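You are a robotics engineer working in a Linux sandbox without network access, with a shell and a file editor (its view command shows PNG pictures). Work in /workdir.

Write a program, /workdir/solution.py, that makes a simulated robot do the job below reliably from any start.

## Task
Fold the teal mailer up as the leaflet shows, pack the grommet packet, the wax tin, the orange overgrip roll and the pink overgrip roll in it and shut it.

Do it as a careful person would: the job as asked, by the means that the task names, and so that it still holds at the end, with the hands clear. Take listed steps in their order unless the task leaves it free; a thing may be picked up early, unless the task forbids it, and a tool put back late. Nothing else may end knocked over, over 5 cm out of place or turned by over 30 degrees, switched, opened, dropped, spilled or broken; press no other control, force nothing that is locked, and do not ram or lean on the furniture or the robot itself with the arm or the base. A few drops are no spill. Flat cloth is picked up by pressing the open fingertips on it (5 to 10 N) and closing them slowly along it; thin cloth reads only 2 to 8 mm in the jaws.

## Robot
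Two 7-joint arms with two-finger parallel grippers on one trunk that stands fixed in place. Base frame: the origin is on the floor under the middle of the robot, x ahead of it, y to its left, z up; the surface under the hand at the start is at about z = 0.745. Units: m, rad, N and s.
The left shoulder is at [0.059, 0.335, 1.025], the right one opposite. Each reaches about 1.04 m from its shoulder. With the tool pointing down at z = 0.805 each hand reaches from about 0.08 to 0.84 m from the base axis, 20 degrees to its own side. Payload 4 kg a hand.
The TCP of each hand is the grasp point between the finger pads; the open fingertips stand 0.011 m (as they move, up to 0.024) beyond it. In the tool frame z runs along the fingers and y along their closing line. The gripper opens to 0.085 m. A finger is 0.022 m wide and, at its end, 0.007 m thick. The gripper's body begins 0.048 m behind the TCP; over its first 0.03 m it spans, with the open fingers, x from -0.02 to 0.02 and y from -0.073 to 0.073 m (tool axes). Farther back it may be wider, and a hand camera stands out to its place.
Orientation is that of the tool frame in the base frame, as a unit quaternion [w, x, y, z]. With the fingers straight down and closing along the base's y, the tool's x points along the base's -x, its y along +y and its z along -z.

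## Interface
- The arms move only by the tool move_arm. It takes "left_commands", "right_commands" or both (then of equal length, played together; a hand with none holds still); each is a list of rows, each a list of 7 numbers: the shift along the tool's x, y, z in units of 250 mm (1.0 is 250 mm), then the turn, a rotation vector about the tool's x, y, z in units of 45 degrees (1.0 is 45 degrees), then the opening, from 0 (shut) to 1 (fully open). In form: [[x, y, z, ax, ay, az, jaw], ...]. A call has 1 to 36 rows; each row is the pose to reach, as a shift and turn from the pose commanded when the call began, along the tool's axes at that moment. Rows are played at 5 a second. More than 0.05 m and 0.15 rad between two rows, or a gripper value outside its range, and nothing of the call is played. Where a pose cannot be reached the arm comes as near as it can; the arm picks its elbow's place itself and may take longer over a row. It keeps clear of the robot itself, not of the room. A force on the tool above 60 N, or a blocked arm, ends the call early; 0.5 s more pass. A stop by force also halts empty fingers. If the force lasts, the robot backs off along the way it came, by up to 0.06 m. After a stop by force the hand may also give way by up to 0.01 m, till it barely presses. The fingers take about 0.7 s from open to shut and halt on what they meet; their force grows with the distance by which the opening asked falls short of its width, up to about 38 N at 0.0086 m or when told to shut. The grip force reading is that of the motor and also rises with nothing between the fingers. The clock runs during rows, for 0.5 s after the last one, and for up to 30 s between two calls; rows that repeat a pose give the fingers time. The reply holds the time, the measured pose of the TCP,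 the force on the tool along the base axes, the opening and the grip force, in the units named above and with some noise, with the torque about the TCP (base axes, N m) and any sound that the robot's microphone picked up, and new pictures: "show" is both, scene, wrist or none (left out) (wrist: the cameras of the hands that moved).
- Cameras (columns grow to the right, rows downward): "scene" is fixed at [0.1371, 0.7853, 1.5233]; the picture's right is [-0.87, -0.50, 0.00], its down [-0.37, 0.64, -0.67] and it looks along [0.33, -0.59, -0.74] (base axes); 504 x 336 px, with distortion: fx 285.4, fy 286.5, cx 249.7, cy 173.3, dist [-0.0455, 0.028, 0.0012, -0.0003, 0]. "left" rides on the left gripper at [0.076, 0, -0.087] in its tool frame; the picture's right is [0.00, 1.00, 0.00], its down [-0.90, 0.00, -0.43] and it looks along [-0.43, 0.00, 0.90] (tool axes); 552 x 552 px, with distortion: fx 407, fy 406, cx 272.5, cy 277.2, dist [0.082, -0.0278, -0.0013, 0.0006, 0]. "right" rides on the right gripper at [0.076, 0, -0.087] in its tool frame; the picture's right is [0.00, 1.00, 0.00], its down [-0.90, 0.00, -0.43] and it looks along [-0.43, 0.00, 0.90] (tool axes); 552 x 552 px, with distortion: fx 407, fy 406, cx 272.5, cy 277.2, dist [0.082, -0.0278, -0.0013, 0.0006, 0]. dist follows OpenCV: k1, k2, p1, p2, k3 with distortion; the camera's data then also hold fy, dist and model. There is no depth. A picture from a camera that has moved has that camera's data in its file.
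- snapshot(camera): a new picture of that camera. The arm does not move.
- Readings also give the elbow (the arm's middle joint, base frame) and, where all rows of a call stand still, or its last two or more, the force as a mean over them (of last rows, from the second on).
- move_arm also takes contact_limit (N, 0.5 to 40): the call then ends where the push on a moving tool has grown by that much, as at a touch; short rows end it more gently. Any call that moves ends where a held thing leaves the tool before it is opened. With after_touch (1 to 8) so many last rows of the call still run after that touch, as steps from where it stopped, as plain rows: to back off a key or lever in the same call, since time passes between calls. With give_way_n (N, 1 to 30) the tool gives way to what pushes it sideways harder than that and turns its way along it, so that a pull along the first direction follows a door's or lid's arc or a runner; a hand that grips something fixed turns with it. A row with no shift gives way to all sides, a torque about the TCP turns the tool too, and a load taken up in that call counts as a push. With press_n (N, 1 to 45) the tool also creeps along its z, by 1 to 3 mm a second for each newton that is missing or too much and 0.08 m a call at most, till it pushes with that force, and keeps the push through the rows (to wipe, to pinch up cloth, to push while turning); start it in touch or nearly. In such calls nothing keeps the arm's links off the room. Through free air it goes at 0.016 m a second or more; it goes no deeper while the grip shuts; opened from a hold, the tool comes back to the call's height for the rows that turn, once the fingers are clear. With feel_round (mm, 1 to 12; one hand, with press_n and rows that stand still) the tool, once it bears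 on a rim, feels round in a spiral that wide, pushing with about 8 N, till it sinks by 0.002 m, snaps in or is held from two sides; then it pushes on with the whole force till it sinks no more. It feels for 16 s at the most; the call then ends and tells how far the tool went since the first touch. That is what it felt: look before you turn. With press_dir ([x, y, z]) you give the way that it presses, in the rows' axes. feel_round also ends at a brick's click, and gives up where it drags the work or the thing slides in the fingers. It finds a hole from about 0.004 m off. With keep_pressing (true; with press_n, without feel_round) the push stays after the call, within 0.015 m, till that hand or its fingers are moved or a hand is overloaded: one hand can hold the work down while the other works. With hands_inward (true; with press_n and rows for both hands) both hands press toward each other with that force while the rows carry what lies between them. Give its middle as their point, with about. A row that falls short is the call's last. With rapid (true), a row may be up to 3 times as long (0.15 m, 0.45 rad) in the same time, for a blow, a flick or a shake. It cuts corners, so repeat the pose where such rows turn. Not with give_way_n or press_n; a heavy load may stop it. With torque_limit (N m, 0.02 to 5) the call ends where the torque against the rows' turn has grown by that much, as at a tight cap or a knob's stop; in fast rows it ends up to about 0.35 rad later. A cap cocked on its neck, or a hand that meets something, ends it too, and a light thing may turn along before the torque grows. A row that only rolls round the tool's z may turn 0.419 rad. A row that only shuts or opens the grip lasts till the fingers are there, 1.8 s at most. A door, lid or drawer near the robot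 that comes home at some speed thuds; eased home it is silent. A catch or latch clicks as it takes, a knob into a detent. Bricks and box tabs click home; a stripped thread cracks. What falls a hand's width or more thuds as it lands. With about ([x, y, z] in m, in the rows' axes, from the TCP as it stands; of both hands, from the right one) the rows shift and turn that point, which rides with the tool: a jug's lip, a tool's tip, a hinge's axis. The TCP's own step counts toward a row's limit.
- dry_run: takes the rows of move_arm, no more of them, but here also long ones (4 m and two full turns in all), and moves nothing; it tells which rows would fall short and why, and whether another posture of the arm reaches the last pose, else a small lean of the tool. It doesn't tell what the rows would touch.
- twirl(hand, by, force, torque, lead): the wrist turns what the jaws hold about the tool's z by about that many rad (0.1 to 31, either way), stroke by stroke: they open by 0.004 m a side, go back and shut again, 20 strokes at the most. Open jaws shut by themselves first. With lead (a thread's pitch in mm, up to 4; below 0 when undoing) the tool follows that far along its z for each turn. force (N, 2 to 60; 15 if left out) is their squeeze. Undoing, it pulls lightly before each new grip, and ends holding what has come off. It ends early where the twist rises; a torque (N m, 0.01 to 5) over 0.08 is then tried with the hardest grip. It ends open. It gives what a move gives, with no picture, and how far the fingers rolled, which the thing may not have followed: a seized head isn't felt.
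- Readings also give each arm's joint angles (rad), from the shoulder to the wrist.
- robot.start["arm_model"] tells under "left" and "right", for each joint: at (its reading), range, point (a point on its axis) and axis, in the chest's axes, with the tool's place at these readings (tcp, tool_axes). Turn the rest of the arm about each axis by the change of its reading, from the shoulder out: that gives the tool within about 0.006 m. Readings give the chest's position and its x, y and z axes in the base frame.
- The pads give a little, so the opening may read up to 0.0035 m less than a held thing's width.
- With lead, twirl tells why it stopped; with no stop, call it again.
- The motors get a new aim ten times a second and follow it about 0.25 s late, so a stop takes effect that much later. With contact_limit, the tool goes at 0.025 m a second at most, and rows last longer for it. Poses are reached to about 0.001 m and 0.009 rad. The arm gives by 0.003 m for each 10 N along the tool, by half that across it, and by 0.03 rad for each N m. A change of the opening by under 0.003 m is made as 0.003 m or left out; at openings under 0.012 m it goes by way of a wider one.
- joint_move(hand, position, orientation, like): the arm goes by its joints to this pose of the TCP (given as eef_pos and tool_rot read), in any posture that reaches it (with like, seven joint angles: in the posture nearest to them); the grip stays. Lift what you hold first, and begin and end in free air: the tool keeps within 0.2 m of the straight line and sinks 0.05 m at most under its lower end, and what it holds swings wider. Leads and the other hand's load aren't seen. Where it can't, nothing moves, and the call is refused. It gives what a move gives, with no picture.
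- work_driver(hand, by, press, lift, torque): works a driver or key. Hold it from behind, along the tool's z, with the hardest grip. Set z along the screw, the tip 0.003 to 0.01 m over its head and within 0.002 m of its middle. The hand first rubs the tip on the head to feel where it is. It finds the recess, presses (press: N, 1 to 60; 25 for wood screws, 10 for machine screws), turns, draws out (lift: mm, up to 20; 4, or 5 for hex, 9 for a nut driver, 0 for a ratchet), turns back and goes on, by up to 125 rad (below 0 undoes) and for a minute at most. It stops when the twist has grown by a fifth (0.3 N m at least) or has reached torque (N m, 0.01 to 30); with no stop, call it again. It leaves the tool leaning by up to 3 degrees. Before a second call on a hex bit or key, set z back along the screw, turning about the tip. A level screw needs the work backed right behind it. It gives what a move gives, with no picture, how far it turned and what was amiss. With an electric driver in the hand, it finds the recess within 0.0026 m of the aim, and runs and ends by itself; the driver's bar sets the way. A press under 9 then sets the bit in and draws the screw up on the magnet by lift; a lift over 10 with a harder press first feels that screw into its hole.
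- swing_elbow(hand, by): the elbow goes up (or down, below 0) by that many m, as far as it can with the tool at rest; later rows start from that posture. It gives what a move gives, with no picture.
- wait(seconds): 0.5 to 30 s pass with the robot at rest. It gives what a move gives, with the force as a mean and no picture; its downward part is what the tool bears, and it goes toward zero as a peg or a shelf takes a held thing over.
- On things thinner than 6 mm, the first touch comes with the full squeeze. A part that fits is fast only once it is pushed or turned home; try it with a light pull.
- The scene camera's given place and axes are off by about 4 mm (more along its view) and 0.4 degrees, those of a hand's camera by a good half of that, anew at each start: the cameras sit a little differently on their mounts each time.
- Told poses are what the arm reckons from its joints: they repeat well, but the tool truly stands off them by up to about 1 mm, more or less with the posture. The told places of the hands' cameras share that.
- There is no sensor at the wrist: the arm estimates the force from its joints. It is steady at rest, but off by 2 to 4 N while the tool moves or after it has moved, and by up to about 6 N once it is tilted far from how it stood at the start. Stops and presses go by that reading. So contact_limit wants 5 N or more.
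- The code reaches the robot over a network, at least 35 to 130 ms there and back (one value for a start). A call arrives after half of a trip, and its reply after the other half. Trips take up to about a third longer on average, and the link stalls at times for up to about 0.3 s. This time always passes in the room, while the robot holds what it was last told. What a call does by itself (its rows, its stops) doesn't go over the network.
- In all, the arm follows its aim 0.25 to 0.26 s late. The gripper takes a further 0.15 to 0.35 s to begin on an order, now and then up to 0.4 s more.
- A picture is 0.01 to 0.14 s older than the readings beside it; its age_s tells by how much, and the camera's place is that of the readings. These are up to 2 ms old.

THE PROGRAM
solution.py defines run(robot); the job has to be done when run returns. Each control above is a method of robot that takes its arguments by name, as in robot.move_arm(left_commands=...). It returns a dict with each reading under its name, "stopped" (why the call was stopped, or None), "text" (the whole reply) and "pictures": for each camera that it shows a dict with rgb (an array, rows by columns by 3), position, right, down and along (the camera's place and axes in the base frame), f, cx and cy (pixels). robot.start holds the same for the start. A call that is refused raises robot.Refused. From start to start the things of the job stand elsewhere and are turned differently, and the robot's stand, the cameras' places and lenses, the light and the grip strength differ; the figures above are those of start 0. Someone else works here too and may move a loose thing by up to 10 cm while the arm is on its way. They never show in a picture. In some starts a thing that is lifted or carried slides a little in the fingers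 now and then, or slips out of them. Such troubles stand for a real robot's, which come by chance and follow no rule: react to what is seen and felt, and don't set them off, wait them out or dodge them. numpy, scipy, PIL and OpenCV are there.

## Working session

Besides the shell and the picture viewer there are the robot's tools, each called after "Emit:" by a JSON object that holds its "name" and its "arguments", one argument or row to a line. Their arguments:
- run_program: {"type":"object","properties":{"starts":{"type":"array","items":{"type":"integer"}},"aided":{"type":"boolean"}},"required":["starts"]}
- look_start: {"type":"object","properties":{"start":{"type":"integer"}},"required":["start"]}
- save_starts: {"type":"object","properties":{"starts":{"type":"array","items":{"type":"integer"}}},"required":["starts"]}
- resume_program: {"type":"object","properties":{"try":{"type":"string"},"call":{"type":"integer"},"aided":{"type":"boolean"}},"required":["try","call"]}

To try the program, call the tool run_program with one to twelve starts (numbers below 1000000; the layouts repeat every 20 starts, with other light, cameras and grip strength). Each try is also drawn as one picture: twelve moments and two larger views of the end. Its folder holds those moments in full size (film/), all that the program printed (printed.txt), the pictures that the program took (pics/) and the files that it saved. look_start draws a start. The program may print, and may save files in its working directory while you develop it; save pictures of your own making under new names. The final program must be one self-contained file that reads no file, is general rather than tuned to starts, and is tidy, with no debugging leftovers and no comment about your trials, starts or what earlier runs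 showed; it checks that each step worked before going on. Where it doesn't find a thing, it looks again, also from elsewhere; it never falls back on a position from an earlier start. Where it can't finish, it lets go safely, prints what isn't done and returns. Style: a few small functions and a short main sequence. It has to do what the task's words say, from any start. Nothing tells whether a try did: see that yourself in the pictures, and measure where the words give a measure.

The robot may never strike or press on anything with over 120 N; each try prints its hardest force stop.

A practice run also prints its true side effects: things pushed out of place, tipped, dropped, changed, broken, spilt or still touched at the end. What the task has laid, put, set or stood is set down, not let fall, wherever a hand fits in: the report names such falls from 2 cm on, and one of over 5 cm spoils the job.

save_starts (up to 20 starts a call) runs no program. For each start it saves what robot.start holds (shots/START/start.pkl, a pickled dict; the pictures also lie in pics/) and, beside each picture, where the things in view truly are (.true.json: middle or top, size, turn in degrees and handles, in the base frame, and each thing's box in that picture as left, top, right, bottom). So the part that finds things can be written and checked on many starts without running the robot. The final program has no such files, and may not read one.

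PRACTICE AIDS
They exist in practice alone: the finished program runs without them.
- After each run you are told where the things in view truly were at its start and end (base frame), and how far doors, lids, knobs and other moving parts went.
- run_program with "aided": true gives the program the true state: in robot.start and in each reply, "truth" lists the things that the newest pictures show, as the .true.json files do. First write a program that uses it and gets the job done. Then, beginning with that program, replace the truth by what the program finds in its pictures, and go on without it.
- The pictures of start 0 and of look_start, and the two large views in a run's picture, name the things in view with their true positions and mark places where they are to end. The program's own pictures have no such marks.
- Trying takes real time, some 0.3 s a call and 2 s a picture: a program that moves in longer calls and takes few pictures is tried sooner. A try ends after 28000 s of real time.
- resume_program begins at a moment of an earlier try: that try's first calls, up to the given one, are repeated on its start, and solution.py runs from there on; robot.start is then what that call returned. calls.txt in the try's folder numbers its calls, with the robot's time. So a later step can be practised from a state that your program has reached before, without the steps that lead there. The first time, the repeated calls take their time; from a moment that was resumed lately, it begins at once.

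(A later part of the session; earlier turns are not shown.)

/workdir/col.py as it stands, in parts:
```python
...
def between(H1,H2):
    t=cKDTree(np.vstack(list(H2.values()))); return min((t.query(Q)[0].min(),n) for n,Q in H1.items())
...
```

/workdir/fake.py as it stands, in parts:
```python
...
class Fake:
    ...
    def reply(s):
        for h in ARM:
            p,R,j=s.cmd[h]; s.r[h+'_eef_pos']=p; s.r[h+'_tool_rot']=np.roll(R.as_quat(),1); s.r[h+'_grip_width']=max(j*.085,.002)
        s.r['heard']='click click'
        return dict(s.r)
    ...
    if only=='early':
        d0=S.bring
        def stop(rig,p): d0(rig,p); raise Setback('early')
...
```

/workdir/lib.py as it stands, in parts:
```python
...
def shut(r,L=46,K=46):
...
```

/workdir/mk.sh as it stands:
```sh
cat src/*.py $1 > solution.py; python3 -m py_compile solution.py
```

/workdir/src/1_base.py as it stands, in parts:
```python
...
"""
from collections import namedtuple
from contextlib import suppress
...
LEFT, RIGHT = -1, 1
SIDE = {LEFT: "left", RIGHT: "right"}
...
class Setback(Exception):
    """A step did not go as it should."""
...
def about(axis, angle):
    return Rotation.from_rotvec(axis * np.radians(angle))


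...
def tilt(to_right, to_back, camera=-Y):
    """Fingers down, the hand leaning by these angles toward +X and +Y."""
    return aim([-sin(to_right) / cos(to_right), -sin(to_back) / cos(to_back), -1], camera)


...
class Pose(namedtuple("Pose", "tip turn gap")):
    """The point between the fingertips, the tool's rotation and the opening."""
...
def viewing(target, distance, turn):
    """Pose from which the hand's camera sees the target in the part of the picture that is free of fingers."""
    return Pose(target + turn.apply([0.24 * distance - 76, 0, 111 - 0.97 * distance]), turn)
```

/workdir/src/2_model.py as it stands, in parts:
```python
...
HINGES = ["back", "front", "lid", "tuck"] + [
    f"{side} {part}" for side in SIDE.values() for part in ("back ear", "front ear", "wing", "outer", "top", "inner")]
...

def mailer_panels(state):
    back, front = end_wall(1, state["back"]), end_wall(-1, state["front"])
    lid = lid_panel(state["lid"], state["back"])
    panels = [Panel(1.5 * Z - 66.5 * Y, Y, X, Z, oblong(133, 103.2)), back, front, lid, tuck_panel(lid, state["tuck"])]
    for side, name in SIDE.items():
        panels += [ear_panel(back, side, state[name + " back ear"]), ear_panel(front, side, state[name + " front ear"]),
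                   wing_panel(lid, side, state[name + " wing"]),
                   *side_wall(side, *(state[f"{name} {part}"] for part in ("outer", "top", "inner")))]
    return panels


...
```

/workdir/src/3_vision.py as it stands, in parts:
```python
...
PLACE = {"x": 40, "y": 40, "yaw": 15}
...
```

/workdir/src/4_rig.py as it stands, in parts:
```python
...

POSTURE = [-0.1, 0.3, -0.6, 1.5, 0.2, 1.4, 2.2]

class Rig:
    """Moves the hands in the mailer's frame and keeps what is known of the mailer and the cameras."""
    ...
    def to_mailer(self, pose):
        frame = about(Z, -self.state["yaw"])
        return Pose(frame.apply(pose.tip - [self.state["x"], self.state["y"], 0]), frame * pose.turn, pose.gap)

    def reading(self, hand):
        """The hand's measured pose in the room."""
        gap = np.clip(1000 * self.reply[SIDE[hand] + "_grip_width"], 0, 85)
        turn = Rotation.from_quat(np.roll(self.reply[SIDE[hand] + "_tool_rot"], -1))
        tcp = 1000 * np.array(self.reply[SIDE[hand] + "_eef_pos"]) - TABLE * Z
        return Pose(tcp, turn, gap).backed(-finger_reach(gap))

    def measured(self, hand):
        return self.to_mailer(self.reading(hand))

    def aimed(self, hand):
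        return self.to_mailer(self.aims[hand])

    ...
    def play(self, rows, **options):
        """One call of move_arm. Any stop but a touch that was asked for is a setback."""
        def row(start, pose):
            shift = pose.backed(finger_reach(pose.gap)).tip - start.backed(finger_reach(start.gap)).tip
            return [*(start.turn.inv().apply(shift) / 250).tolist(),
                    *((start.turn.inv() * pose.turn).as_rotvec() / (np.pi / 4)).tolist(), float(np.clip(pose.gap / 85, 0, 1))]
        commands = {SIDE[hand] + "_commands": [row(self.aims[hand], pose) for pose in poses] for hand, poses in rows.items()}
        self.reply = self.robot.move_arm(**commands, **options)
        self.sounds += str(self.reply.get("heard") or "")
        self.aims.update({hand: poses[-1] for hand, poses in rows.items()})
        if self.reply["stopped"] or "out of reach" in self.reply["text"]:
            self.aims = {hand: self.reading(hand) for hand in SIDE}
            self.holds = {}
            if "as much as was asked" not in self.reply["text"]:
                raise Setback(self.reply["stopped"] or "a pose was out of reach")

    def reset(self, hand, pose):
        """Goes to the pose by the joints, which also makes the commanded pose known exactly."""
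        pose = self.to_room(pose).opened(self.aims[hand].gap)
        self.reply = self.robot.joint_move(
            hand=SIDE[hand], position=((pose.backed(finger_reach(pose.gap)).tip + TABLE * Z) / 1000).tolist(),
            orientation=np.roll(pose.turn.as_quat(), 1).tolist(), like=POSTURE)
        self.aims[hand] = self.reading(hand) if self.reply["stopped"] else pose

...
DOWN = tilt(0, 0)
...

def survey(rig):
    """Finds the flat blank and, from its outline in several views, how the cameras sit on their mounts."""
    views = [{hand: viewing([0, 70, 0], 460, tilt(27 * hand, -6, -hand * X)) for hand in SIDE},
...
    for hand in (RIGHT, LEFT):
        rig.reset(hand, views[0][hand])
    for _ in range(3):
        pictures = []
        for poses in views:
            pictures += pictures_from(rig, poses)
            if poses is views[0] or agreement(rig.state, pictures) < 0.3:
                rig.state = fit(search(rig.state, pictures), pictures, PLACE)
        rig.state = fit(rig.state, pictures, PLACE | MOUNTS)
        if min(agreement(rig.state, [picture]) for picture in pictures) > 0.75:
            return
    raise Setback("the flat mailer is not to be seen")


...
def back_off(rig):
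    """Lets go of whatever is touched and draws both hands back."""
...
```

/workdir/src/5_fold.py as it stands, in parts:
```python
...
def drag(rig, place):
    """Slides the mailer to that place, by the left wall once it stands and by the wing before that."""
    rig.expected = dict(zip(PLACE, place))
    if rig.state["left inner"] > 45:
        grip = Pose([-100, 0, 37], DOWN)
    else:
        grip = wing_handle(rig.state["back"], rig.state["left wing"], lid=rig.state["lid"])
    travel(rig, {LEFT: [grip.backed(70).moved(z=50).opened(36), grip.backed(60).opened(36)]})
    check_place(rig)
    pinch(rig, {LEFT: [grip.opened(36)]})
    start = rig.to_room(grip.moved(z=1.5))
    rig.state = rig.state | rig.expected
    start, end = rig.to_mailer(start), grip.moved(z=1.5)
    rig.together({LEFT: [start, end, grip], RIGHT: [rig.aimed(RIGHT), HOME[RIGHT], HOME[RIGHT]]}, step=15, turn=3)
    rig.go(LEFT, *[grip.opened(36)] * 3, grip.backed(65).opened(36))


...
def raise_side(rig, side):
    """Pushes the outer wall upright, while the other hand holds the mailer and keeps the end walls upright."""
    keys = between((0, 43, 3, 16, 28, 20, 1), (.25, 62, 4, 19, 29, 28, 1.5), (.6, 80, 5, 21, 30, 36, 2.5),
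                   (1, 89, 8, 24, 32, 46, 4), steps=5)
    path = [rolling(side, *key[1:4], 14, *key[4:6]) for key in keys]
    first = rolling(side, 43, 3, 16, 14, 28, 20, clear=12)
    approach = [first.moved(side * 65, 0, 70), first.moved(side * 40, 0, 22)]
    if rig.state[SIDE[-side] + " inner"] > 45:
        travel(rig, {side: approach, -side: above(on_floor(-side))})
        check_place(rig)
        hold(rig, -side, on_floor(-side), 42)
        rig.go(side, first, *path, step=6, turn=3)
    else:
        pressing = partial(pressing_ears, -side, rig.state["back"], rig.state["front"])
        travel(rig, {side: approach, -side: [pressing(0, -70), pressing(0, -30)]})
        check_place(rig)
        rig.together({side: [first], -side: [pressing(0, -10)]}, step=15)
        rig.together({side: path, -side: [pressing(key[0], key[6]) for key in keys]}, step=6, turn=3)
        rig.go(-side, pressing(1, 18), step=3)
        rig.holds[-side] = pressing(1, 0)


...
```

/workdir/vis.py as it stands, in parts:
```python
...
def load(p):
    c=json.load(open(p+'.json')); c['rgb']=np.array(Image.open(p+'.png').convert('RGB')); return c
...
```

```bash
cd /workdir && cat > src/8_main.py <<'EOF'
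# ---------------------------------------------------------------- the job

FOLDING_PLACE, PACKING_PLACE, SHUTTING_PLACE = (450, 315, -80), (440, 240, -82), (540, 165, -87)


def stands_at(state, place, leeway):
    return np.all(np.abs([state[name] - wanted for name, wanted in zip(PLACE, place)]) < [leeway, leeway, leeway / 3])


def next_fold(state):
    """The step that the tray needs next; None once both its sides are locked."""
    ears = {side: min(state[name + " back ear"], state[name + " front ear"]) for side, name in SIDE.items()}
    loose = [side for side in SIDE if not locked(state, side)]
    if not loose:
        return None
    if state["back"] < 42:
        return (lift_wing,) if state["left wing"] < 22 else (fold_back,)
    if not stands_at(state, FOLDING_PLACE, 25):
        return drag, FOLDING_PLACE
    if state["front"] < 50:
        return (fold_front,)
    if min(ears.values()) < 55:
        return fold_ears, RIGHT if ears[RIGHT] < 55 else LEFT
    side = loose[0]
    if len(loose) == 1 and ears[side] < 74:
        return deepen_ears, side
    return stand_side if state[SIDE[side] + " outer"] < 30 else roll_side, side


def next_pack(state):
    if not stands_at(state, PACKING_PLACE, 20):
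        return drag, PACKING_PLACE
    return None


def next_shut(state):
    if state["lid"] > 85:
        return None
    if not stands_at(state, SHUTTING_PLACE, 15):
        return drag, SHUTTING_PLACE
    return (fold_lid,) if min(state["lid"], state["tuck"]) < 28 else (shut_lid,)


def carry_out(rig, next_step):
    """Does the steps that are needed, and looks after each what came of it."""
    tries = Counter()
    while step := next_step(rig.state):
        tries[step] += 1
        if tries[step] > 4:
            raise Setback(f"the step '{step[0].__name__}' does not work")
        try:
            step[0](rig, *step[1:])
        except Setback as setback:
            print(f"Setback in '{step[0].__name__}': {setback}.")
            back_off(rig)
        look(rig)


def run(robot):
    rig, jobs = Rig(robot), {"folding": next_fold, "packing": next_pack, "shutting": next_shut}
    try:
        survey(rig)
        for job in list(jobs):
            carry_out(rig, jobs[job])
            del jobs[job]
        print("The mailer is folded, packed and shut.")
    except (Setback, robot.Refused) as setback:
        back_off(rig)
        print(f"Not done: {', '.join(jobs)} ({setback}).")
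EOF
python3 - <<'EOF'
s=open('src/1_base.py').read()
s=s.replace('import namedtuple','import Counter, namedtuple')
open('src/1_base.py','w').write(s)
s=open('src/2_model.py').read()
s=s.replace('def mailer_panels','''def locked(state, side):
    """Whether that side's inner wall hangs straight down from an upright outer wall."""
    outer, top, inner = (state[f"{SIDE[side]} {part}"] for part in ("outer", "top", "inner"))
    return outer > 82 and top + inner > 165


def mailer_panels''')
open('src/2_model.py','w').write(s)
s=open('src/5_fold.py').read()
s=s.replace('if rig.state["left inner"] > 45:','if locked(rig.state, LEFT):').replace('if rig.state[SIDE[-side] + " inner"] > 45:','if locked(rig.state, -side):')
open('src/5_fold.py','w').write(s)
s=open('src/4_rig.py').read()
s=s.replace('''        if self.reply["stopped"] or "out of reach" in self.reply["text"]:
            self.aims = {hand: self.reading(hand) for hand in SIDE}
            self.holds = {}
            if "as much as was asked" not in self.reply["text"]:
                raise Setback(self.reply["stopped"] or "a pose was out of reach")
''','''        short = "out of reach" in self.reply["text"]
        if self.reply["stopped"] or short:
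            self.aims = {hand: self.reading(hand) for hand in SIDE}
            self.holds = {}
            if short or "as much as was asked" not in self.reply["text"]:
                raise Setback(self.reply["stopped"] or "a pose was out of reach")
''')
open('src/4_rig.py','w').write(s)
EOF
cat > dev.py <<'EOF'


# ================= dev logging
import inspect, json, time
np.set_printoptions(precision=1, suppress=True, linewidth=250)
LOG = open('log.txt', 'w'); CALLS = [0]; TRUTH = {}; RESUME = None; STOP = None; SHOW = None
SHORT = {'back':'B','front':'F','lid':'L','tuck':'K'} | {f'{n} {p}': n[0]+q for n in SIDE.values() for p, q in zip(("back ear", "front ear", "wing", "outer", "top", "inner"), ('be','fe','W','O','T','I'))}
def say(*a): print(*a, file=LOG, flush=True)
def note_truth(reply):
    t = reply.get('truth') or []
    for x in (t['things'] if isinstance(t, dict) else t):
        n = x['name']
        if n == 'teal mailer': TRUTH.update(x=1000*x['centre'][0], y=1000*x['centre'][1], yaw=x['yaw'], tilt=x['tilt'])
        elif 'now' in x and n.startswith('teal mailer'):
            n = n[12:].replace('lid wing', 'wing').replace('wall top', 'top').replace(' wall', '').replace(' flap', ''); TRUTH[n] = x['now']
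        elif n.split()[-1] in ('roll', 'tin', 'packet'): TRUTH[n.split()[0]] = [round(1000*x['centre'][0]), round(1000*x['centre'][1]), round(1000*x['centre'][2]-745), x['yaw'], x['tilt']]
def true_line(): return ' '.join('%s=%.0f' % (SHORT.get(k, k), TRUTH[k]) for k in ['x', 'y', 'yaw', 'tilt'] + HINGES if abs(TRUTH.get(k, 0)) > .6)
def where():
    f = [f for f in inspect.stack(0)[2:] if f.function not in ('play', 'together', 'go', 'travel', 'move_arm', 'reset', '<listcomp>', 'pictures_from')]
    return '%s:%d' % (f[0].function, f[0].lineno)
class Spy:
    def __init__(s, robot): s.r = robot; s.start = robot.start; s.Refused = robot.Refused; s.rig = None
    def move_arm(s, **k):
        w = where()
        if SHOW and w.split(':')[0] in SHOW: k['show'] = 'scene'
        o = s.r.move_arm(**k); CALLS[0] += 1; s.w = w; s.k = k; s.o = o
        return o
    def joint_move(s, **k):
        CALLS[0] += 1; o = s.r.joint_move(**k)
        if CALLS[0] < 4 or o['stopped']: say('#%d joint_move' % CALLS[0], k['hand'], o['time'], o[k['hand']+'_joint angles'], o['stopped'])
        return o
    def snapshot(s, **k):
        CALLS[0] += 1; o = s.r.snapshot(**k); note_truth(o); return o
    def __getattr__(s, n): return getattr(s.r, n)
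_play = Rig.play
def play(self, rows, **options):
    try: _play(self, rows, **options)
    finally:
        s = self.robot; o = self.reply; out = []
        for h in SIDE:
            if h in rows or h in self.holds:
                m = self.measured(h); a = self.to_mailer(rows[h][-1]) if h in rows else self.aimed(h); q = o[SIDE[h]+'_joint angles']
                out.append('%s%s' % (SIDE[h][0].upper(), '%s d%s g%.0f' % (m.tip.round().astype(int), m.tip-a.tip, m.gap) if h in rows else 'hold') + ' F%s' % about(Z, -self.state['yaw']).apply(o[SIDE[h]+'_ft_force']).round().astype(int) + (' q%s' % q if abs(q[6]) > 2.95 or abs(q[5]) > 1.95 or not .15 < q[3] < 2.45 else ''))
        extra = [l[:260] for l in o['text'].split('\n') if not l.startswith(('left_', 'right_', 'chest', 'time', 'left joints', 'right joints', 'truth', 'stops so far'))]
        if s.k.get('show'): note_truth(o); extra.append('TRUE ' + true_line())
        say('#%d' % CALLS[0], s.w, *out, *extra)
Rig.play = play
def report(name, f):
    def g(rig, *a):
        if name == 'survey' and RESUME: rig.state = RESUME; return look(rig)
        t = time.process_time(); before = dict(rig.state); ex = dict(rig.expected)
        try: return f(rig, *a)
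        finally:
            st = rig.state; d = ' '.join('%s%+.1f' % (SHORT.get(k, k), st[k]-TRUTH[k]) for k in ['x', 'y', 'yaw'] + HINGES if k in TRUTH and (k in PLACE or abs(st[k]-TRUTH[k]) > 2.5))
            say('==%s #%d t=%.0f cpu=%.1f' % (name, CALLS[0], rig.reply['time'], time.process_time()-t), 'TRUE', true_line(), '| ERR' if TRUTH else '', d if TRUTH else ' '.join('%s=%.0f' % (SHORT.get(k, k), st[k]) for k in ['x', 'y', 'yaw'] + HINGES if abs(st[k]) > 1))
            open('states.txt', 'a').write(json.dumps(dict(call=CALLS[0], name=name, before=before, expected=ex, state=st, truth=TRUTH)) + '\n')
            if STOP and STOP(rig): raise Setback('dev stop')
    return g
look = report('look', look); survey = report('survey', survey)
_run = run
def run(robot): _run(Spy(robot))
EOF
cat > lg <<'EOF'
#!/bin/sh
# lg RUNDIRPREFIX [grep pattern]
for d in /workdir/runs/$1*; do echo "--- $(basename $d)"; cat $d/log.txt | sed -e 's/\([0-9]\)\. /\1 /g; s/\.\]/]/g; s/  */ /g; s/\[ /[/g; s/ \]/]/g' | grep -E -e "${2:-^==|reach|stop|leant|heard|left the}" | cut -c1-${W:-260} | tail -${N:-100}; done
EOF
sh mk.sh dev.py
```

```text
(no output)
```

Emit:
{"name": "run_program", "arguments": {
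  "starts": [6,7,10],
  "aided": true
}}

```text
start 6: the program ran to its end; ended at 15 s after 9 calls; force stops 0; side effects: none; picture: runs/044_start6/film.png
truly, at the start (base frame, m): teal mailer middle [0.414, 0.23, 0.746], turned -68.0 degrees; grommet packet middle [0.429, -0.111, 0.765], turned -58.0 degrees; teal mailer inside top [0.418, 0.231, 0.748], turned -68.0 degrees; wax tin middle [0.469, -0.185, 0.764], turned -62.0 degrees; orange overgrip roll middle [0.341, -0.158, 0.767], turned -62.0 degrees; pink overgrip roll middle [0.381, -0.232, 0.767], turned -42.0 degrees; teal mailer back wall middle [0.505, 0.266, 0.746], turned to -0.0 degrees (shut 90.0, open 0.0); teal mailer right back ear middle [0.552, 0.145, 0.746], turned to 0.0 degrees (shut 90.0, open 0.0); teal mailer right outer wall middle [0.464, 0.104, 0.746], turned to 0.0 degrees (shut 90.0, open 0.0); teal mailer lid middle [0.594, 0.302, 0.746], turned to 0.0 degrees (shut 90.0, open 0.0); teal mailer right lid wing middle [0.639, 0.195, 0.746], turned to 0.0 degrees (shut 90.0, open 0.0); teal mailer right wall top middle [0.477, 0.072, 0.746], turned to 0.0 degrees (shut 90.0, open 0.0); teal mailer right inner wall middle [0.489, 0.04, 0.746], turned to 0.0 degrees (shut 90.0, open 0.0); teal mailer front wall middle [0.323, 0.194, 0.746], turned to 0.0 degrees (shut 90.0, open 0.0); teal mailer left back ear middle [0.456, 0.386, 0.746], turned to 0.0 degrees (shut 90.0, open 0.0); teal mailer right front ear middle [0.372, 0.073, 0.746], turned to -0.0 degrees (shut 90.0, open 0.0)
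truly, at the end (base frame, m): teal mailer middle [0.414, 0.23, 0.746], turned -68.0 degrees; grommet packet middle [0.429, -0.111, 0.765], turned -58.0 degrees; teal mailer inside top [0.418, 0.231, 0.748], turned -68.0 degrees; wax tin middle [0.469, -0.185, 0.764], turned -62.0 degrees; orange overgrip roll middle [0.341, -0.158, 0.767], turned -62.0 degrees; pink overgrip roll middle [0.381, -0.232, 0.767], turned -42.0 degrees; teal mailer left outer wall middle [0.364, 0.355, 0.746], turned to 0.0 degrees (shut 90.0, open 0.0); teal mailer front wall middle [0.323, 0.194, 0.746], turned to 0.0 degrees (shut 90.0, open 0.0); teal mailer right outer wall middle [0.464, 0.104, 0.746], turned to 0.0 degrees (shut 90.0, open 0.0); teal mailer back wall middle [0.505, 0.266, 0.746], turned to -0.0 degrees (shut 90.0, open 0.0); teal mailer left wall top middle [0.351, 0.388, 0.746], turned to 0.0 degrees (shut 90.0, open 0.0); teal mailer left front ear middle [0.276, 0.315, 0.746], turned to -0.0 degrees (shut 90.0, open 0.0); teal mailer left back ear middle [0.456, 0.386, 0.746], turned to 0.0 degrees (shut 90.0, open 0.0); teal mailer right wall top middle [0.477, 0.072, 0.746], turned to 0.0 degrees (shut 90.0, open 0.0); teal mailer right front ear middle [0.372, 0.073, 0.746], turned to -0.0 degrees (shut 90.0, open 0.0); teal mailer right back ear middle [0.552, 0.145, 0.746], turned to 0.0 degrees (shut 90.0, open 0.0)
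truly, parts that move: teal mailer back wall turns from 90 (shut) to 0 (open) degrees: -0 at the start, -0 to -0 on the way, -0 at the end; teal mailer right back ear turns from 90 (shut) to 0 (open) degrees: 0 at the start, 0 to 0 on the way, 0 at the end; teal mailer right outer wall turns from 90 (shut) to 0 (open) degrees: 0 at the start, 0 to 0 on the way, 0 at the end; teal mailer lid turns from 90 (shut) to 0 (open) degrees: 0 at the start, 0 to 0 on the way, 0 at the end; teal mailer right lid wing turns from 90 (shut) to 0 (open) degrees: 0 at the start, 0 to 0 on the way, 0 at the end; teal mailer right wall top turns from 90 (shut) to 0 (open) degrees: 0 at the start, 0 to 0 on the way, 0 at the end; teal mailer right inner wall turns from 90 (shut) to 0 (open) degrees: 0 at the start, 0 to 0 on the way, 0 at the end; teal mailer front wall turns from 90 (shut) to 0 (open) degrees: 0 at the start, 0 to 0 on the way, 0 at the end
Not done: folding, packing, shutting (it found no way there; nothing moved).

start 7: the program ran to its end; ended at 25 s after 8 calls; force stops 0; side effects: none; picture: runs/044_start7/film.png
truly, at the start (base frame, m): teal mailer middle [0.459, 0.258, 0.746], turned -84.0 degrees; grommet packet middle [0.373, -0.117, 0.765], turned 87.0 degrees; teal mailer inside top [0.463, 0.258, 0.748], turned -84.0 degrees; wax tin middle [0.384, -0.034, 0.764], turned 83.0 degrees; orange overgrip roll middle [0.472, -0.13, 0.767], turned 83.0 degrees; pink overgrip roll middle [0.483, -0.046, 0.767], turned 103.0 degrees; teal mailer left outer wall middle [0.446, 0.392, 0.746], turned to 0.0 degrees (shut 90.0, open 0.0); teal mailer left back ear middle [0.543, 0.396, 0.746], turned to 0.0 degrees (shut 90.0,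 open 0.0); teal mailer left wall top middle [0.443, 0.427, 0.746], turned to 0.0 degrees (shut 90.0, open 0.0); teal mailer back wall middle [0.557, 0.267, 0.746], turned to -0.0 degrees (shut 90.0, open 0.0); teal mailer left inner wall middle [0.439, 0.461, 0.746], turned to 0.0 degrees (shut 90.0, open 0.0); teal mailer left front ear middle [0.35, 0.377, 0.746], turned to -0.0 degrees (shut 90.0, open 0.0); teal mailer left lid wing middle [0.643, 0.392, 0.746], turned to 0.0 degrees (shut 90.0, open 0.0); teal mailer front wall middle [0.362, 0.248, 0.746], turned to 0.0 degrees (shut 90.0, open 0.0); teal mailer lid middle [0.653, 0.277, 0.746], turned to 0.0 degrees (shut 90.0, open 0.0); order board middle [0.426, -0.082, 0.749], turned 83.0 degrees
truly, at the end (base frame, m): teal mailer middle [0.459, 0.258, 0.746], turned -84.0 degrees; grommet packet middle [0.373, -0.117, 0.765], turned 87.0 degrees; teal mailer inside top [0.463, 0.258, 0.748], turned -84.0 degrees; wax tin middle [0.384, -0.034, 0.764], turned 83.0 degrees; orange overgrip roll middle [0.472, -0.13, 0.767], turned 83.0 degrees; pink overgrip roll middle [0.483, -0.046, 0.767], turned 103.0 degrees; teal mailer left outer wall middle [0.446, 0.392, 0.746], turned to 0.0 degrees (shut 90.0, open 0.0); teal mailer front wall middle [0.362, 0.248, 0.746], turned to 0.0 degrees (shut 90.0, open 0.0); teal mailer back wall middle [0.557, 0.267, 0.746], turned to -0.0 degrees (shut 90.0, open 0.0); teal mailer right outer wall middle [0.473, 0.123, 0.746], turned to 0.0 degrees (shut 90.0, open 0.0); teal mailer left wall top middle [0.443, 0.427, 0.746], turned to 0.0 degrees (shut 90.0, open 0.0); teal mailer left front ear middle [0.35, 0.377, 0.746], turned to -0.0 degrees (shut 90.0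, open 0.0); teal mailer left back ear middle [0.543, 0.396, 0.746], turned to 0.0 degrees (shut 90.0, open 0.0); teal mailer right wall top middle [0.476, 0.089, 0.746], turned to 0.0 degrees (shut 90.0, open 0.0); teal mailer right front ear middle [0.376, 0.119, 0.746], turned to -0.0 degrees (shut 90.0, open 0.0); teal mailer right back ear middle [0.568, 0.138, 0.746], turned to 0.0 degrees (shut 90.0, open 0.0)
truly, parts that move: teal mailer left outer wall turns from 90 (shut) to 0 (open) degrees: 0 at the start, 0 to 0 on the way, 0 at the end; teal mailer left back ear turns from 90 (shut) to 0 (open) degrees: 0 at the start, 0 to 0 on the way, 0 at the end; teal mailer left wall top turns from 90 (shut) to 0 (open) degrees: 0 at the start, 0 to 0 on the way, 0 at the end; teal mailer back wall turns from 90 (shut) to 0 (open) degrees: -0 at the start, -0 to -0 on the way, -0 at the end; teal mailer left inner wall turns from 90 (shut) to 0 (open) degrees: 0 at the start, 0 to 0 on the way, 0 at the end; teal mailer left front ear turns from 90 (shut) to 0 (open) degrees: -0 at the start, -0 to -0 on the way, -0 at the end; teal mailer left lid wing turns from 90 (shut) to 0 (open) degrees: 0 at the start, 0 to 0 on the way, 0 at the end; teal mailer front wall turns from 90 (shut) to 0 (open) degrees: 0 at the start, 0 to 0 on the way, 0 at the end
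Not done: folding, packing, shutting (a pose was out of reach).

start 10: the program ran to its end; ended at 10 s after 7 calls; force stops 0; side effects: none; picture: runs/044_start10/film.png
truly, at the start (base frame, m): teal mailer middle [0.416, 0.162, 0.746], turned -86.0 degrees; grommet packet middle [0.487, -0.274, 0.765], turned -113.0 degrees; teal mailer inside top [0.42, 0.162, 0.748], turned -86.0 degrees; wax tin middle [0.449, -0.349, 0.764], turned -117.0 degrees; orange overgrip roll middle [0.397, -0.229, 0.767], turned -117.0 degrees; pink overgrip roll middle [0.36, -0.304, 0.767], turned -97.0 degrees; teal mailer right back ear middle [0.52, 0.038, 0.746], turned to 0.0 degrees (shut 90.0, open 0.0); teal mailer back wall middle [0.514, 0.168, 0.746], turned to -0.0 degrees (shut 90.0, open 0.0); teal mailer right lid wing middle [0.619, 0.058, 0.746], turned to 0.0 degrees (shut 90.0, open 0.0); order board middle [0.425, -0.29, 0.749], turned -117.0 degrees; teal mailer lid middle [0.61, 0.174, 0.746], turned to 0.0 degrees (shut 90.0, open 0.0); teal mailer right outer wall middle [0.424, 0.027, 0.746], turned to 0.0 degrees (shut 90.0, open 0.0); teal mailer right wall top middle [0.426, -0.008, 0.746], turned to 0.0 degrees (shut 90.0, open 0.0); red scrap tray middle [0.541, -0.525, 0.759], turned -90.0 degrees; teal mailer right inner wall middle [0.428, -0.042, 0.746], turned to 0.0 degrees (shut 90.0, open 0.0); teal mailer tuck flap middle [0.702, 0.179, 0.746], turned to -0.0 degrees (shut 90.0, open 0.0)
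truly, at the end (base frame, m): teal mailer middle [0.416, 0.162, 0.746], turned -86.0 degrees; grommet packet middle [0.487, -0.274, 0.765], turned -113.0 degrees; teal mailer inside top [0.42, 0.162, 0.748], turned -86.0 degrees; wax tin middle [0.449, -0.349, 0.764], turned -117.0 degrees; orange overgrip roll middle [0.397, -0.229, 0.767], turned -117.0 degrees; pink overgrip roll middle [0.36, -0.304, 0.767], turned -97.0 degrees; teal mailer right back ear middle [0.52, 0.038, 0.746], turned to 0.0 degrees (shut 90.0, open 0.0); teal mailer back wall middle [0.514, 0.168, 0.746], turned to -0.0 degrees (shut 90.0, open 0.0); order board middle [0.425, -0.29, 0.749], turned -117.0 degrees; teal mailer right lid wing middle [0.619, 0.058, 0.746], turned to 0.0 degrees (shut 90.0, open 0.0); teal mailer lid middle [0.61, 0.174, 0.746], turned to 0.0 degrees (shut 90.0, open 0.0); teal mailer right outer wall middle [0.424, 0.027, 0.746], turned to 0.0 degrees (shut 90.0, open 0.0); red scrap tray middle [0.541, -0.525, 0.759], turned -90.0 degrees; teal mailer right wall top middle [0.426, -0.008, 0.746], turned to 0.0 degrees (shut 90.0, open 0.0); teal mailer right inner wall middle [0.428, -0.042, 0.746], turned to 0.0 degrees (shut 90.0, open 0.0)
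truly, parts that move: teal mailer right back ear turns from 90 (shut) to 0 (open) degrees: 0 at the start, 0 to 0 on the way, 0 at the end; teal mailer back wall turns from 90 (shut) to 0 (open) degrees: -0 at the start, -0 to -0 on the way, -0 at the end; teal mailer right lid wing turns from 90 (shut) to 0 (open) degrees: 0 at the start, 0 to 0 on the way, 0 at the end; teal mailer lid turns from 90 (shut) to 0 (open) degrees: 0 at the start, 0 to 0 on the way, 0 at the end; teal mailer right outer wall turns from 90 (shut) to 0 (open) degrees: 0 at the start, 0 to 0 on the way, 0 at the end; teal mailer right wall top turns from 90 (shut) to 0 (open) degrees: 0 at the start, 0 to 0 on the way, 0 at the end; teal mailer right inner wall turns from 90 (shut) to 0 (open) degrees: 0 at the start, 0 to 0 on the way, 0 at the end; teal mailer tuck flap turns from 90 (shut) to 0 (open) degrees: -0 at the start, -0 to -0 on the way, -0 at the end
Not done: folding, packing, shutting (it found no way there; nothing moved).
```

```bash
cd /workdir; W=420 ./lg 044 .; cat runs/044_start6/calls.txt | cut -c1-300; python3 -c "
import pickle
for i in range(20):
    s=pickle.load(open(f'shots/{i}/start.pkl','rb')); print(i,s['left_joint angles'],s['right_joint angles'],s['left_eef_pos'][2],s['right_eef_pos'][2])
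" | head -20
```

```text
--- 044_start10
==survey #1 t=0 cpu=0.0 TRUE x=410 y=220 yaw=-90
#2 back_off:546 L[127 126 254] d[0 0 -0.1] g85 F[0 0 0]
#3 back_off:546 L[127 125 324] d[0.4 -0.6 0] g85 F[-1 1 0]
#4 back_off:546 L[127 126 404] d[0.8 0.2 -0.3] g85 F[-1 -1 0]
#5 back_off:546 R[575 107 250] d[-0.1 0 0] g85 F[0 0 0]
#6 back_off:546 R[575 106 321] d[-0.4 -0.3 0.5] g85 F[2 1 0]
#7 back_off:546 R[575 106 401] d[-0 -0.7 0.3] g85 F[0 -1 0]
--- 044_start6
#1 joint_move right 5.5 [0.925, 0.372, 0.374, 1.459, -0.539, 1.031, 1.204] None
#2 joint_move left 8.3 [-0.696, 0.236, -0.356, 1.649, -0.4, 1.36, 2.046] None
#3 survey:462 L[-121 37 313] d[-0.6 0.3 0.3] g0 F[0 -1 -2] R[121 37 313] d[0.5 -0.1 -0] g0 F[3 1 -3]
#8 survey:462 L[-39 -3 356] d[-4.9 5.1 1.7] g0 F[-19 11 -1] R[38 -4 361] d[3.4 4.1 6.7] g0 F[19 -10 -4]
==survey #9 t=15 cpu=0.7 TRUE x=414 y=230 yaw=-68 | ERR x-0.2 y-2.0 yaw-0.2
--- 044_start7
#1 joint_move right 4.4 [0.918, 0.377, 0.367, 1.45, -0.539, 1.042, 1.21] None
#2 joint_move left 18.6 [-0.66, 0.234, -0.314, 1.648, -0.407, 1.367, 2.053] None
#3 survey:462 L[-121 37 313] d[-0.2 -0 -0] g0 F[1 -1 0] R[121 37 313] d[-0.2 0.1 -0.3] g0 F[-1 0 0]
#8 survey:462 L[-42 -3 357] d[-7.9 5 2.9] g0 F[-19 10 3] R[38 1 362] d[3.1 9.3 8.3] g0 F[20 -10 -3] q[0.855, 0.979, 0.182, 0.012, -0.354, 1.946, 1.518] right hand out of reach, approached as far as the arm can: row 7 (row 7: joint 4 at its end (1 is at the shoulder); short by 0.012 m and 0.087 rad)
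==survey #8 t=25 cpu=0.7 TRUE x=459 y=258 yaw=-84 | ERR x-0.1 y-2.7 yaw-0.2
1 5.5 s joint_move
2 8.3 s joint_move
3 9.7 s move_arm
4 10.5 s joint_move
5 11.5 s joint_move
6 11.6 s snapshot
7 11.8 s snapshot
8 14.9 s move_arm
0 [-0.098, 0.244, -0.611, 1.557, 0.141, 1.386, 2.616] [-0.007, 0.546, -0.646, 1.314, 0.325, 1.384, 2.513] 1.0674 1.0211
1 [-0.206, 0.445, -0.667, 1.515, 0.283, 1.278, 2.646] [-0.122, 0.538, -0.785, 1.323, 0.375, 1.428, 2.501] 1.0076 1.0369
2 [-0.155, 0.412, -0.565, 1.513, 0.225, 1.283, 2.705] [-0.463, 0.562, -1.169, 1.415, 0.515, 1.494, 2.454] 1.0145 1.0539
3 [-0.091, 0.485, -0.656, 1.351, 0.293, 1.401, 2.583] [-0.483, 0.586, -1.1, 1.6, 0.538, 1.292, 2.44] 1.0381 0.9857
4 [-0.002, 0.585, -0.67, 1.34, 0.36, 1.34, 2.468] [-0.497, 0.606, -1.026, 1.414, 0.518, 1.407, 2.611] 0.9982 1.0163
5 [0.136, 0.597, -0.508, 1.318, 0.286, 1.299, 2.494] [-0.644, 0.576, -1.342, 1.484, 0.56, 1.518, 2.45] 0.9826 1.059
6 [-0.148, 0.463, -0.635, 1.48, 0.279, 1.29, 2.627] [-0.602, 0.586, -1.326, 1.461, 0.569, 1.529, 2.436] 1.0083 1.0593
7 [0.724, 0.504, 1.199, 1.56, -0.475, 1.403, -2.628] [0.154, 0.361, -0.527, 1.36, 0.18, 1.468, 2.47] 1.0257 1.0789
8 [-0.627, 0.44, -1.134, 1.487, 0.398, 1.466, 2.628] [-0.281, 0.539, -0.888, 1.484, 0.426, 1.319, 2.498] 1.0682 1.0035
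9 [-0.22, 0.482, -0.806, 1.361, 0.346, 1.442, 2.567] [-0.588, 0.757, -1.196, 1.368, 0.698, 1.47, 2.573] 1.052 0.9976
10 [0.188, 0.613, -0.517, 1.196, 0.293, 1.401, 2.468] [0.651, 0.576, 1.176, 1.531, -0.536, 1.393, -2.578] 1.0105 1.0065
11 [-0.468, 0.611, -1.227, 1.44, 0.572, 1.487, 2.396] [-0.325, 0.546, -0.967, 1.456, 0.454, 1.375, 2.478] 1.0401 1.0191
12 [-0.297, 0.407, -0.738, 1.484, 0.278, 1.358, 2.686] [-0.023, 0.529, -0.656, 1.288, 0.316, 1.428, 2.532] 1.0388 1.0379
13 [-0.216, 0.485, -0.731, 1.508, 0.332, 1.276, 2.588] [-0.243, 0.293, -0.845, 1.525, 0.22, 1.421, 2.529] 1.0005 1.0741
14 [-0.155, 0.531, -0.787, 1.372, 0.372, 1.391, 2.513] [-0.024, 0.349, -0.7, 1.447, 0.225, 1.424, 2.463] 1.0271 1.0686
15 [-0.613, 0.466, -1.096, 1.6, 0.424, 1.335, 2.601] [-0.227, 0.536, -0.887, 1.367, 0.41, 1.429, 2.496] 1.0236 1.0379
16 [-0.096, 0.466, -0.639, 1.344, 0.276, 1.419, 2.609] [-0.283, 0.257, -0.836, 1.531, 0.19, 1.438, 2.581] 1.0478 1.0834
17 [0.237, 0.412, -0.461, 1.438, 0.183, 1.335, 2.433] [-0.77, 0.606, -1.475, 1.534, 0.602, 1.545, 2.44] 1.0297 1.0609
18 [-0.494, 0.449, -1.019, 1.471, 0.384, 1.435, 2.609] [-0.433, 0.536, -1.127, 1.37, 0.482, 1.524, 2.485] 1.0568 1.0691
19 [-0.073, 0.314, -0.367, 1.424, 0.112, 1.424, 2.848] [-0.581, 0.363, -1.276, 1.552, 0.347, 1.485, 2.435] 1.071 1.0863
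```

```bash
cd /workdir && python3 - <<'EOF'
s=open('src/4_rig.py').read()
s=s.replace('POSTURE = [-0.1, 0.3, -0.6, 1.5, 0.2, 1.4, 2.2]','POSTURE = [-0.2, 0.5, -0.7, 1.45, 0.3, 1.4, 2.5]')
s=s.replace('def reset(self, hand, pose):','def reset(self, hand, pose, like=None):')
s=s.replace('like=POSTURE)','like=like or list(self.reply[SIDE[hand] + "_joint angles"]))')
s=s.replace('''    views = [{hand: viewing([0, 70, 0], 460, tilt(27 * hand, -6, -hand * X)) for hand in SIDE},
             {hand: viewing([0, 20, 0], 480, tilt(20 * hand, 0, 0.3 * X - Y)) for hand in SIDE}, HOME]
    for hand in (RIGHT, LEFT):
        rig.reset(hand, views[0][hand])
''','''    views = [{hand: viewing([20 * hand, 70, 0], 450, tilt(30 * hand, -6, -hand * X)) for hand in SIDE},
             {hand: viewing([60 * hand, 30, 0], 420, tilt(24 * hand, -2, -hand * X - Y)) for hand in SIDE}, HOME]
    unwind(rig)
''')
s=s.replace('''def survey(rig):''','''def unwind(rig):
    """Brings both arms to the posture from which the wrists can turn inward."""
    for hand in sorted(SIDE, key=lambda hand: -rig.reply[SIDE[hand] + "_joint angles"][6]):
        for x, z in ((0, 300), (-60, 360), (60, 330)):
            with suppress(rig.robot.Refused):
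                rig.reset(hand, Pose([190 + 230 * hand, 30 + x, z], DOWN), POSTURE)
                break


def survey(rig):''')
open('src/4_rig.py','w').write(s)
s=open('fake.py').read()
s=s.replace("'survey',","'survey','unwind',")
open('fake.py','w').write(s)
s=open('dev.py').read()
s=s.replace("if CALLS[0] < 4 or o['stopped']","if CALLS[0] < 3 or o['stopped']").replace("'TRUE', true_line(), '| ERR'","'TRUE', true_line(), '| ERR'").replace("            open('states.txt'","            say('   joints', *[rig.reply[n+'_'+k] for n in SIDE.values() for k in ('joint angles', 'elbow')])\n            open('states.txt'")
open('dev.py','w').write(s)
EOF
sh mk.sh; sed -i 's/        d0=S.bring/        S.fold_front=lambda rig:(_ for _ in ()).throw(KeyError("early")); S.back_off=lambda rig:0/; /def stop(rig,p)/d; /S.bring=stop/d' fake.py; (python3 fake.py c early 0 7 8 & python3 fake.py c early 17 18 6; wait) | grep -v '^Not'
```

```text
layout 17 (0.366, 0.119, -108.0) 39 calls 331 rows
   survey lj7 0.04@471, hands 0.22@471
   lift_wing hands 23.96@595
   look maxy -0.83@486
   fold_back maxy -0.73@623
   drag(450, 315, -80) maxy -0.83@640
layout 18 (0.457, 0.237, -79.0) 39 calls 319 rows
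   survey rerr -8.95@0, lj7 0.00@471, rj4 0.00@471, rj6 0.05@471, hands 0.22@471
   lift_wing hands 23.96@595
   look maxy -0.83@486
   fold_back maxy -0.75@623
   drag(450, 315, -80) maxy -0.83@640
layout 6 (0.414, 0.23, -68.0) 39 calls 321 rows
   survey lj7 0.14@471, rj6 0.12@471, hands 0.22@471
   lift_wing lj7 0.20@594, hands 23.96@595
   look lj7 0.16@486, maxy -0.83@486
   fold_back lj4 0.15@619, lj7 0.00@619, maxy -0.75@622
   drag(450, 315, -80) lj7 0.09@633, maxy -0.83@640
layout 0 (0.356, 0.292, -71.0) 39 calls 322 rows
   survey rerr -5.95@471, lj7 0.03@471, rj4 0.10@471, rj6 0.10@471, hands 0.22@471
   lift_wing hands 23.96@595
   look maxy -0.83@486
   fold_back lj7 0.02@619, maxy -0.74@622
   drag(450, 315, -80) lj7 0.04@633, maxy -0.83@640
layout 7 (0.459, 0.258, -84.0) 39 calls 317 rows
   survey rerr -21.19@471, lerr -112.99@471, lj6 0.00@471, lj7 0.00@471, rj4 0.13@471, rj6 0.14@471, hands 0.22@471
   lift_wing lerr -482.73@595, lj6 0.00@594, lj7 0.00@594, hands 23.96@595
   look lerr -256.64@486, lj6 0.00@486, lj7 0.00@486, maxy -0.75@486
   fold_back lerr -562.37@615, lj4 0.00@615, lj6 0.00@615, lj7 0.00@615, maxy -0.75@619
   drag(450, 315, -80) lerr -297.65@633, lj6 0.00@633, lj7 0.00@633, maxy -0.72@640
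layout 8 (0.361, 0.313, -85.0) 39 calls 319 rows
   survey rerr -11.52@471, lj7 0.01@471, rj4 0.05@471, rj6 0.12@471, hands 0.22@471
   lift_wing hands 23.96@595
   look maxy -0.83@486
   fold_back maxy -0.76@622
   drag(450, 315, -80) maxy -0.83@633
```

```bash
cd /workdir && sed -i "s/s.r\[h+'_grip_width'\]=max(j\*.085,.002)/s.r[h+'_grip_width']=max(j*.085,.002); s.r[h+'_joint angles']=s.q[h]/" fake.py && sed -i 's/viewing(\[60 \* hand, 30, 0\], 420, tilt(24 \* hand, -2, -hand \* X - Y))/viewing([0, 30, 0], 420, tilt(44 * hand, -16, -hand * X - 0.4 * Y))/' src/4_rig.py && sh mk.sh && (python3 fake.py c early 0 7 8 & python3 fake.py c early 17 18 6; wait) | grep -v '^Not' | grep -e survey -e layout -e err
```

```text
layout 17 (0.366, 0.119, -108.0) 39 calls 331 rows
   survey lj7 0.02@471, hands 0.22@471
layout 18 (0.457, 0.237, -79.0) 39 calls 319 rows
   survey rerr -8.95@471, lj7 0.00@471, rj4 0.00@471, rj6 0.05@471, hands 0.22@471
layout 6 (0.414, 0.23, -68.0) 39 calls 321 rows
   survey lj7 0.10@471, rj6 0.12@471, hands 0.22@471
   fold_back lerr -1.20@619, lj4 0.14@619, lj6 0.00@619, lj7 0.00@619, maxy -0.75@622
layout 0 (0.356, 0.292, -71.0) 39 calls 322 rows
   survey rerr -5.95@471, lj7 0.11@471, rj4 0.10@471, rj6 0.10@471, hands 0.22@471
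layout 7 (0.459, 0.258, -84.0) 39 calls 317 rows
   survey rerr -21.18@471, lerr -112.99@471, lj6 0.00@471, lj7 0.00@471, rj4 0.13@471, rj6 0.14@471, hands 0.22@471
   lift_wing lerr -482.73@595, lj6 0.00@594, lj7 0.00@594, hands 23.96@595
   look lerr -200.79@486, lj6 0.00@486, lj7 0.00@486, maxy -0.83@486
   fold_back lerr -562.37@615, lj4 0.00@615, lj6 0.00@615, lj7 0.00@615, maxy -0.75@619
layout 8 (0.361, 0.313, -85.0) 39 calls 319 rows
   survey rerr -11.51@471, lj7 0.01@471, rj4 0.05@471, rj6 0.12@471, hands 0.22@471
```

```bash
cd /workdir && sed -n 436,446p solution.py; sed -n 453,480p solution.py; python3 - <<'EOF'
from solution import *
import col
np.set_printoptions(precision=0,suppress=True)
V=[{hand: viewing([20 * hand, 70, 0], 450, tilt(30 * hand, -6, -hand * X)) for hand in SIDE},{hand: viewing([0, 30, 0], 420, tilt(44 * hand, -16, -hand * X - 0.4 * Y)) for hand in SIDE},HOME]
for v in V:
    print([(p.tip,p.tip+p.turn.apply([76,0,-111])) for p in v.values()],col.between(*[col.hand(p.tip,p.turn,0) for p in v.values()]))
EOF
```

```text
DOWN = tilt(0, 0)
HOME = {LEFT: viewing([0, 20, 50], 410, tilt(-26, -12, 0.6 * X - Y)), RIGHT: viewing([0, 20, 50], 410, tilt(26, -12))}


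def travel(rig, paths):
    rig.together(paths, step=45, turn=8)


def pictures_from(rig, poses):
    """Brings the hands to rest at these poses and returns their cameras' pictures."""
def unwind(rig):
    """Brings both arms to the posture from which the wrists can turn inward."""
    for hand in sorted(SIDE, key=lambda hand: -rig.reply[SIDE[hand] + "_joint angles"][6]):
        for x, z in ((0, 300), (-60, 360), (60, 330)):
            with suppress(rig.robot.Refused):
                rig.reset(hand, Pose([190 + 230 * hand, 30 + x, z], DOWN), POSTURE)
                break


def survey(rig):
    """Finds the flat blank and, from its outline in several views, how the cameras sit on their mounts."""
    views = [{hand: viewing([0, 70, 0], 460, tilt(27 * hand, -6, -hand * X)) for hand in SIDE},
             {hand: viewing([0, 20, 0], 480, tilt(10 * hand, 0, -hand * X - Y)) for hand in SIDE}, HOME]
    for hand in (RIGHT, LEFT):
        rig.reset(hand, views[0][hand])
    for _ in range(3):
        pictures = []
        for poses in views:
            pictures += pictures_from(rig, poses)
            if poses is views[0] or agreement(rig.state, pictures) < 0.3:
                rig.state = fit(search(rig.state, pictures), pictures, PLACE)
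        rig.state = fit(rig.state, pictures, PLACE | MOUNTS)
        if min(agreement(rig.state, [picture]) for picture in pictures) > 0.75:
            return
    raise Setback("the flat mailer is not to be seen")


def look(rig):
[(array([-154.,   39.,  297.]), array([-144.,   25.,  430.])), (array([154.,  39., 297.]), array([144.,  25., 430.]))] (np.float64(244.50608613880638), 'cam')
[(array([-185.,  -44.,  221.]), array([-210., -111.,  335.])), (array([185., -44., 221.]), array([ 210., -111.,  335.]))] (np.float64(351.8258376521972), 'pad')
[(array([-112.,  -53.,  304.]), array([-123., -140.,  406.])), (array([122., -56., 299.]), array([ 163., -151.,  385.]))] (np.float64(196.96188063500787), 'link')
```

```bash
cd /workdir && python3 - <<'EOF'
s=open('src/4_rig.py').read()
i=s.index('    views = [{hand'); j=s.index('    for _ in range(3):\n        pictures = []')
s=s[:i]+'''    views = [{hand: viewing([0, 70, 0], 450, tilt(30 * hand, -6, -hand * X)) for hand in SIDE},
             {hand: viewing([0, 40, 0], 420, tilt(44 * hand, -16, -hand * X - 0.4 * Y)) for hand in SIDE}, HOME]
    unwind(rig)
'''+s[j:]
open('src/4_rig.py','w').write(s)
EOF
sh mk.sh && (python3 fake.py c early 0 7 8 & python3 fake.py c early 17 18 6; wait) | grep -v '^Not' | grep -e survey -e layout -e err; sh mk.sh dev.py
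```

```text
layout 17 (0.366, 0.119, -108.0) 39 calls 343 rows
   survey rerr -23.85@0, rj4 0.00@470
layout 18 (0.457, 0.237, -79.0) 39 calls 330 rows
layout 6 (0.414, 0.23, -68.0) 39 calls 332 rows
   survey lj7 0.06@470
layout 0 (0.356, 0.292, -71.0) 39 calls 333 rows
   survey lj7 0.05@470
layout 7 (0.459, 0.258, -84.0) 39 calls 328 rows
layout 8 (0.361, 0.313, -85.0) 39 calls 330 rows
   survey lj7 0.16@470
```

```bash
cd /workdir && sed -i 's/viewing(\[0, 40, 0\], 420, tilt(44 \* hand, -16, /viewing([0, 40, 0], 430, tilt(41 * hand, -7, /' src/4_rig.py && sh mk.sh && python3 fake.py k early 17 2 5 14 16 | grep -e survey -e layout -e err; sh mk.sh dev.py
```

```text
layout 17 (0.366, 0.119, -108.0) 39 calls 342 rows
   survey rj4 0.12@470
layout 2 (0.363, 0.178, -99.0) 39 calls 336 rows
layout 5 (0.362, 0.158, -78.0) 39 calls 335 rows
   survey lj7 0.00@470
   fold_back lerr -2.21@618, lj4 0.05@618, lj7 0.00@618, maxy -0.75@621
layout 14 (0.359, 0.202, -91.0) 39 calls 333 rows
layout 16 (0.357, 0.196, -90.0) 39 calls 333 rows
```

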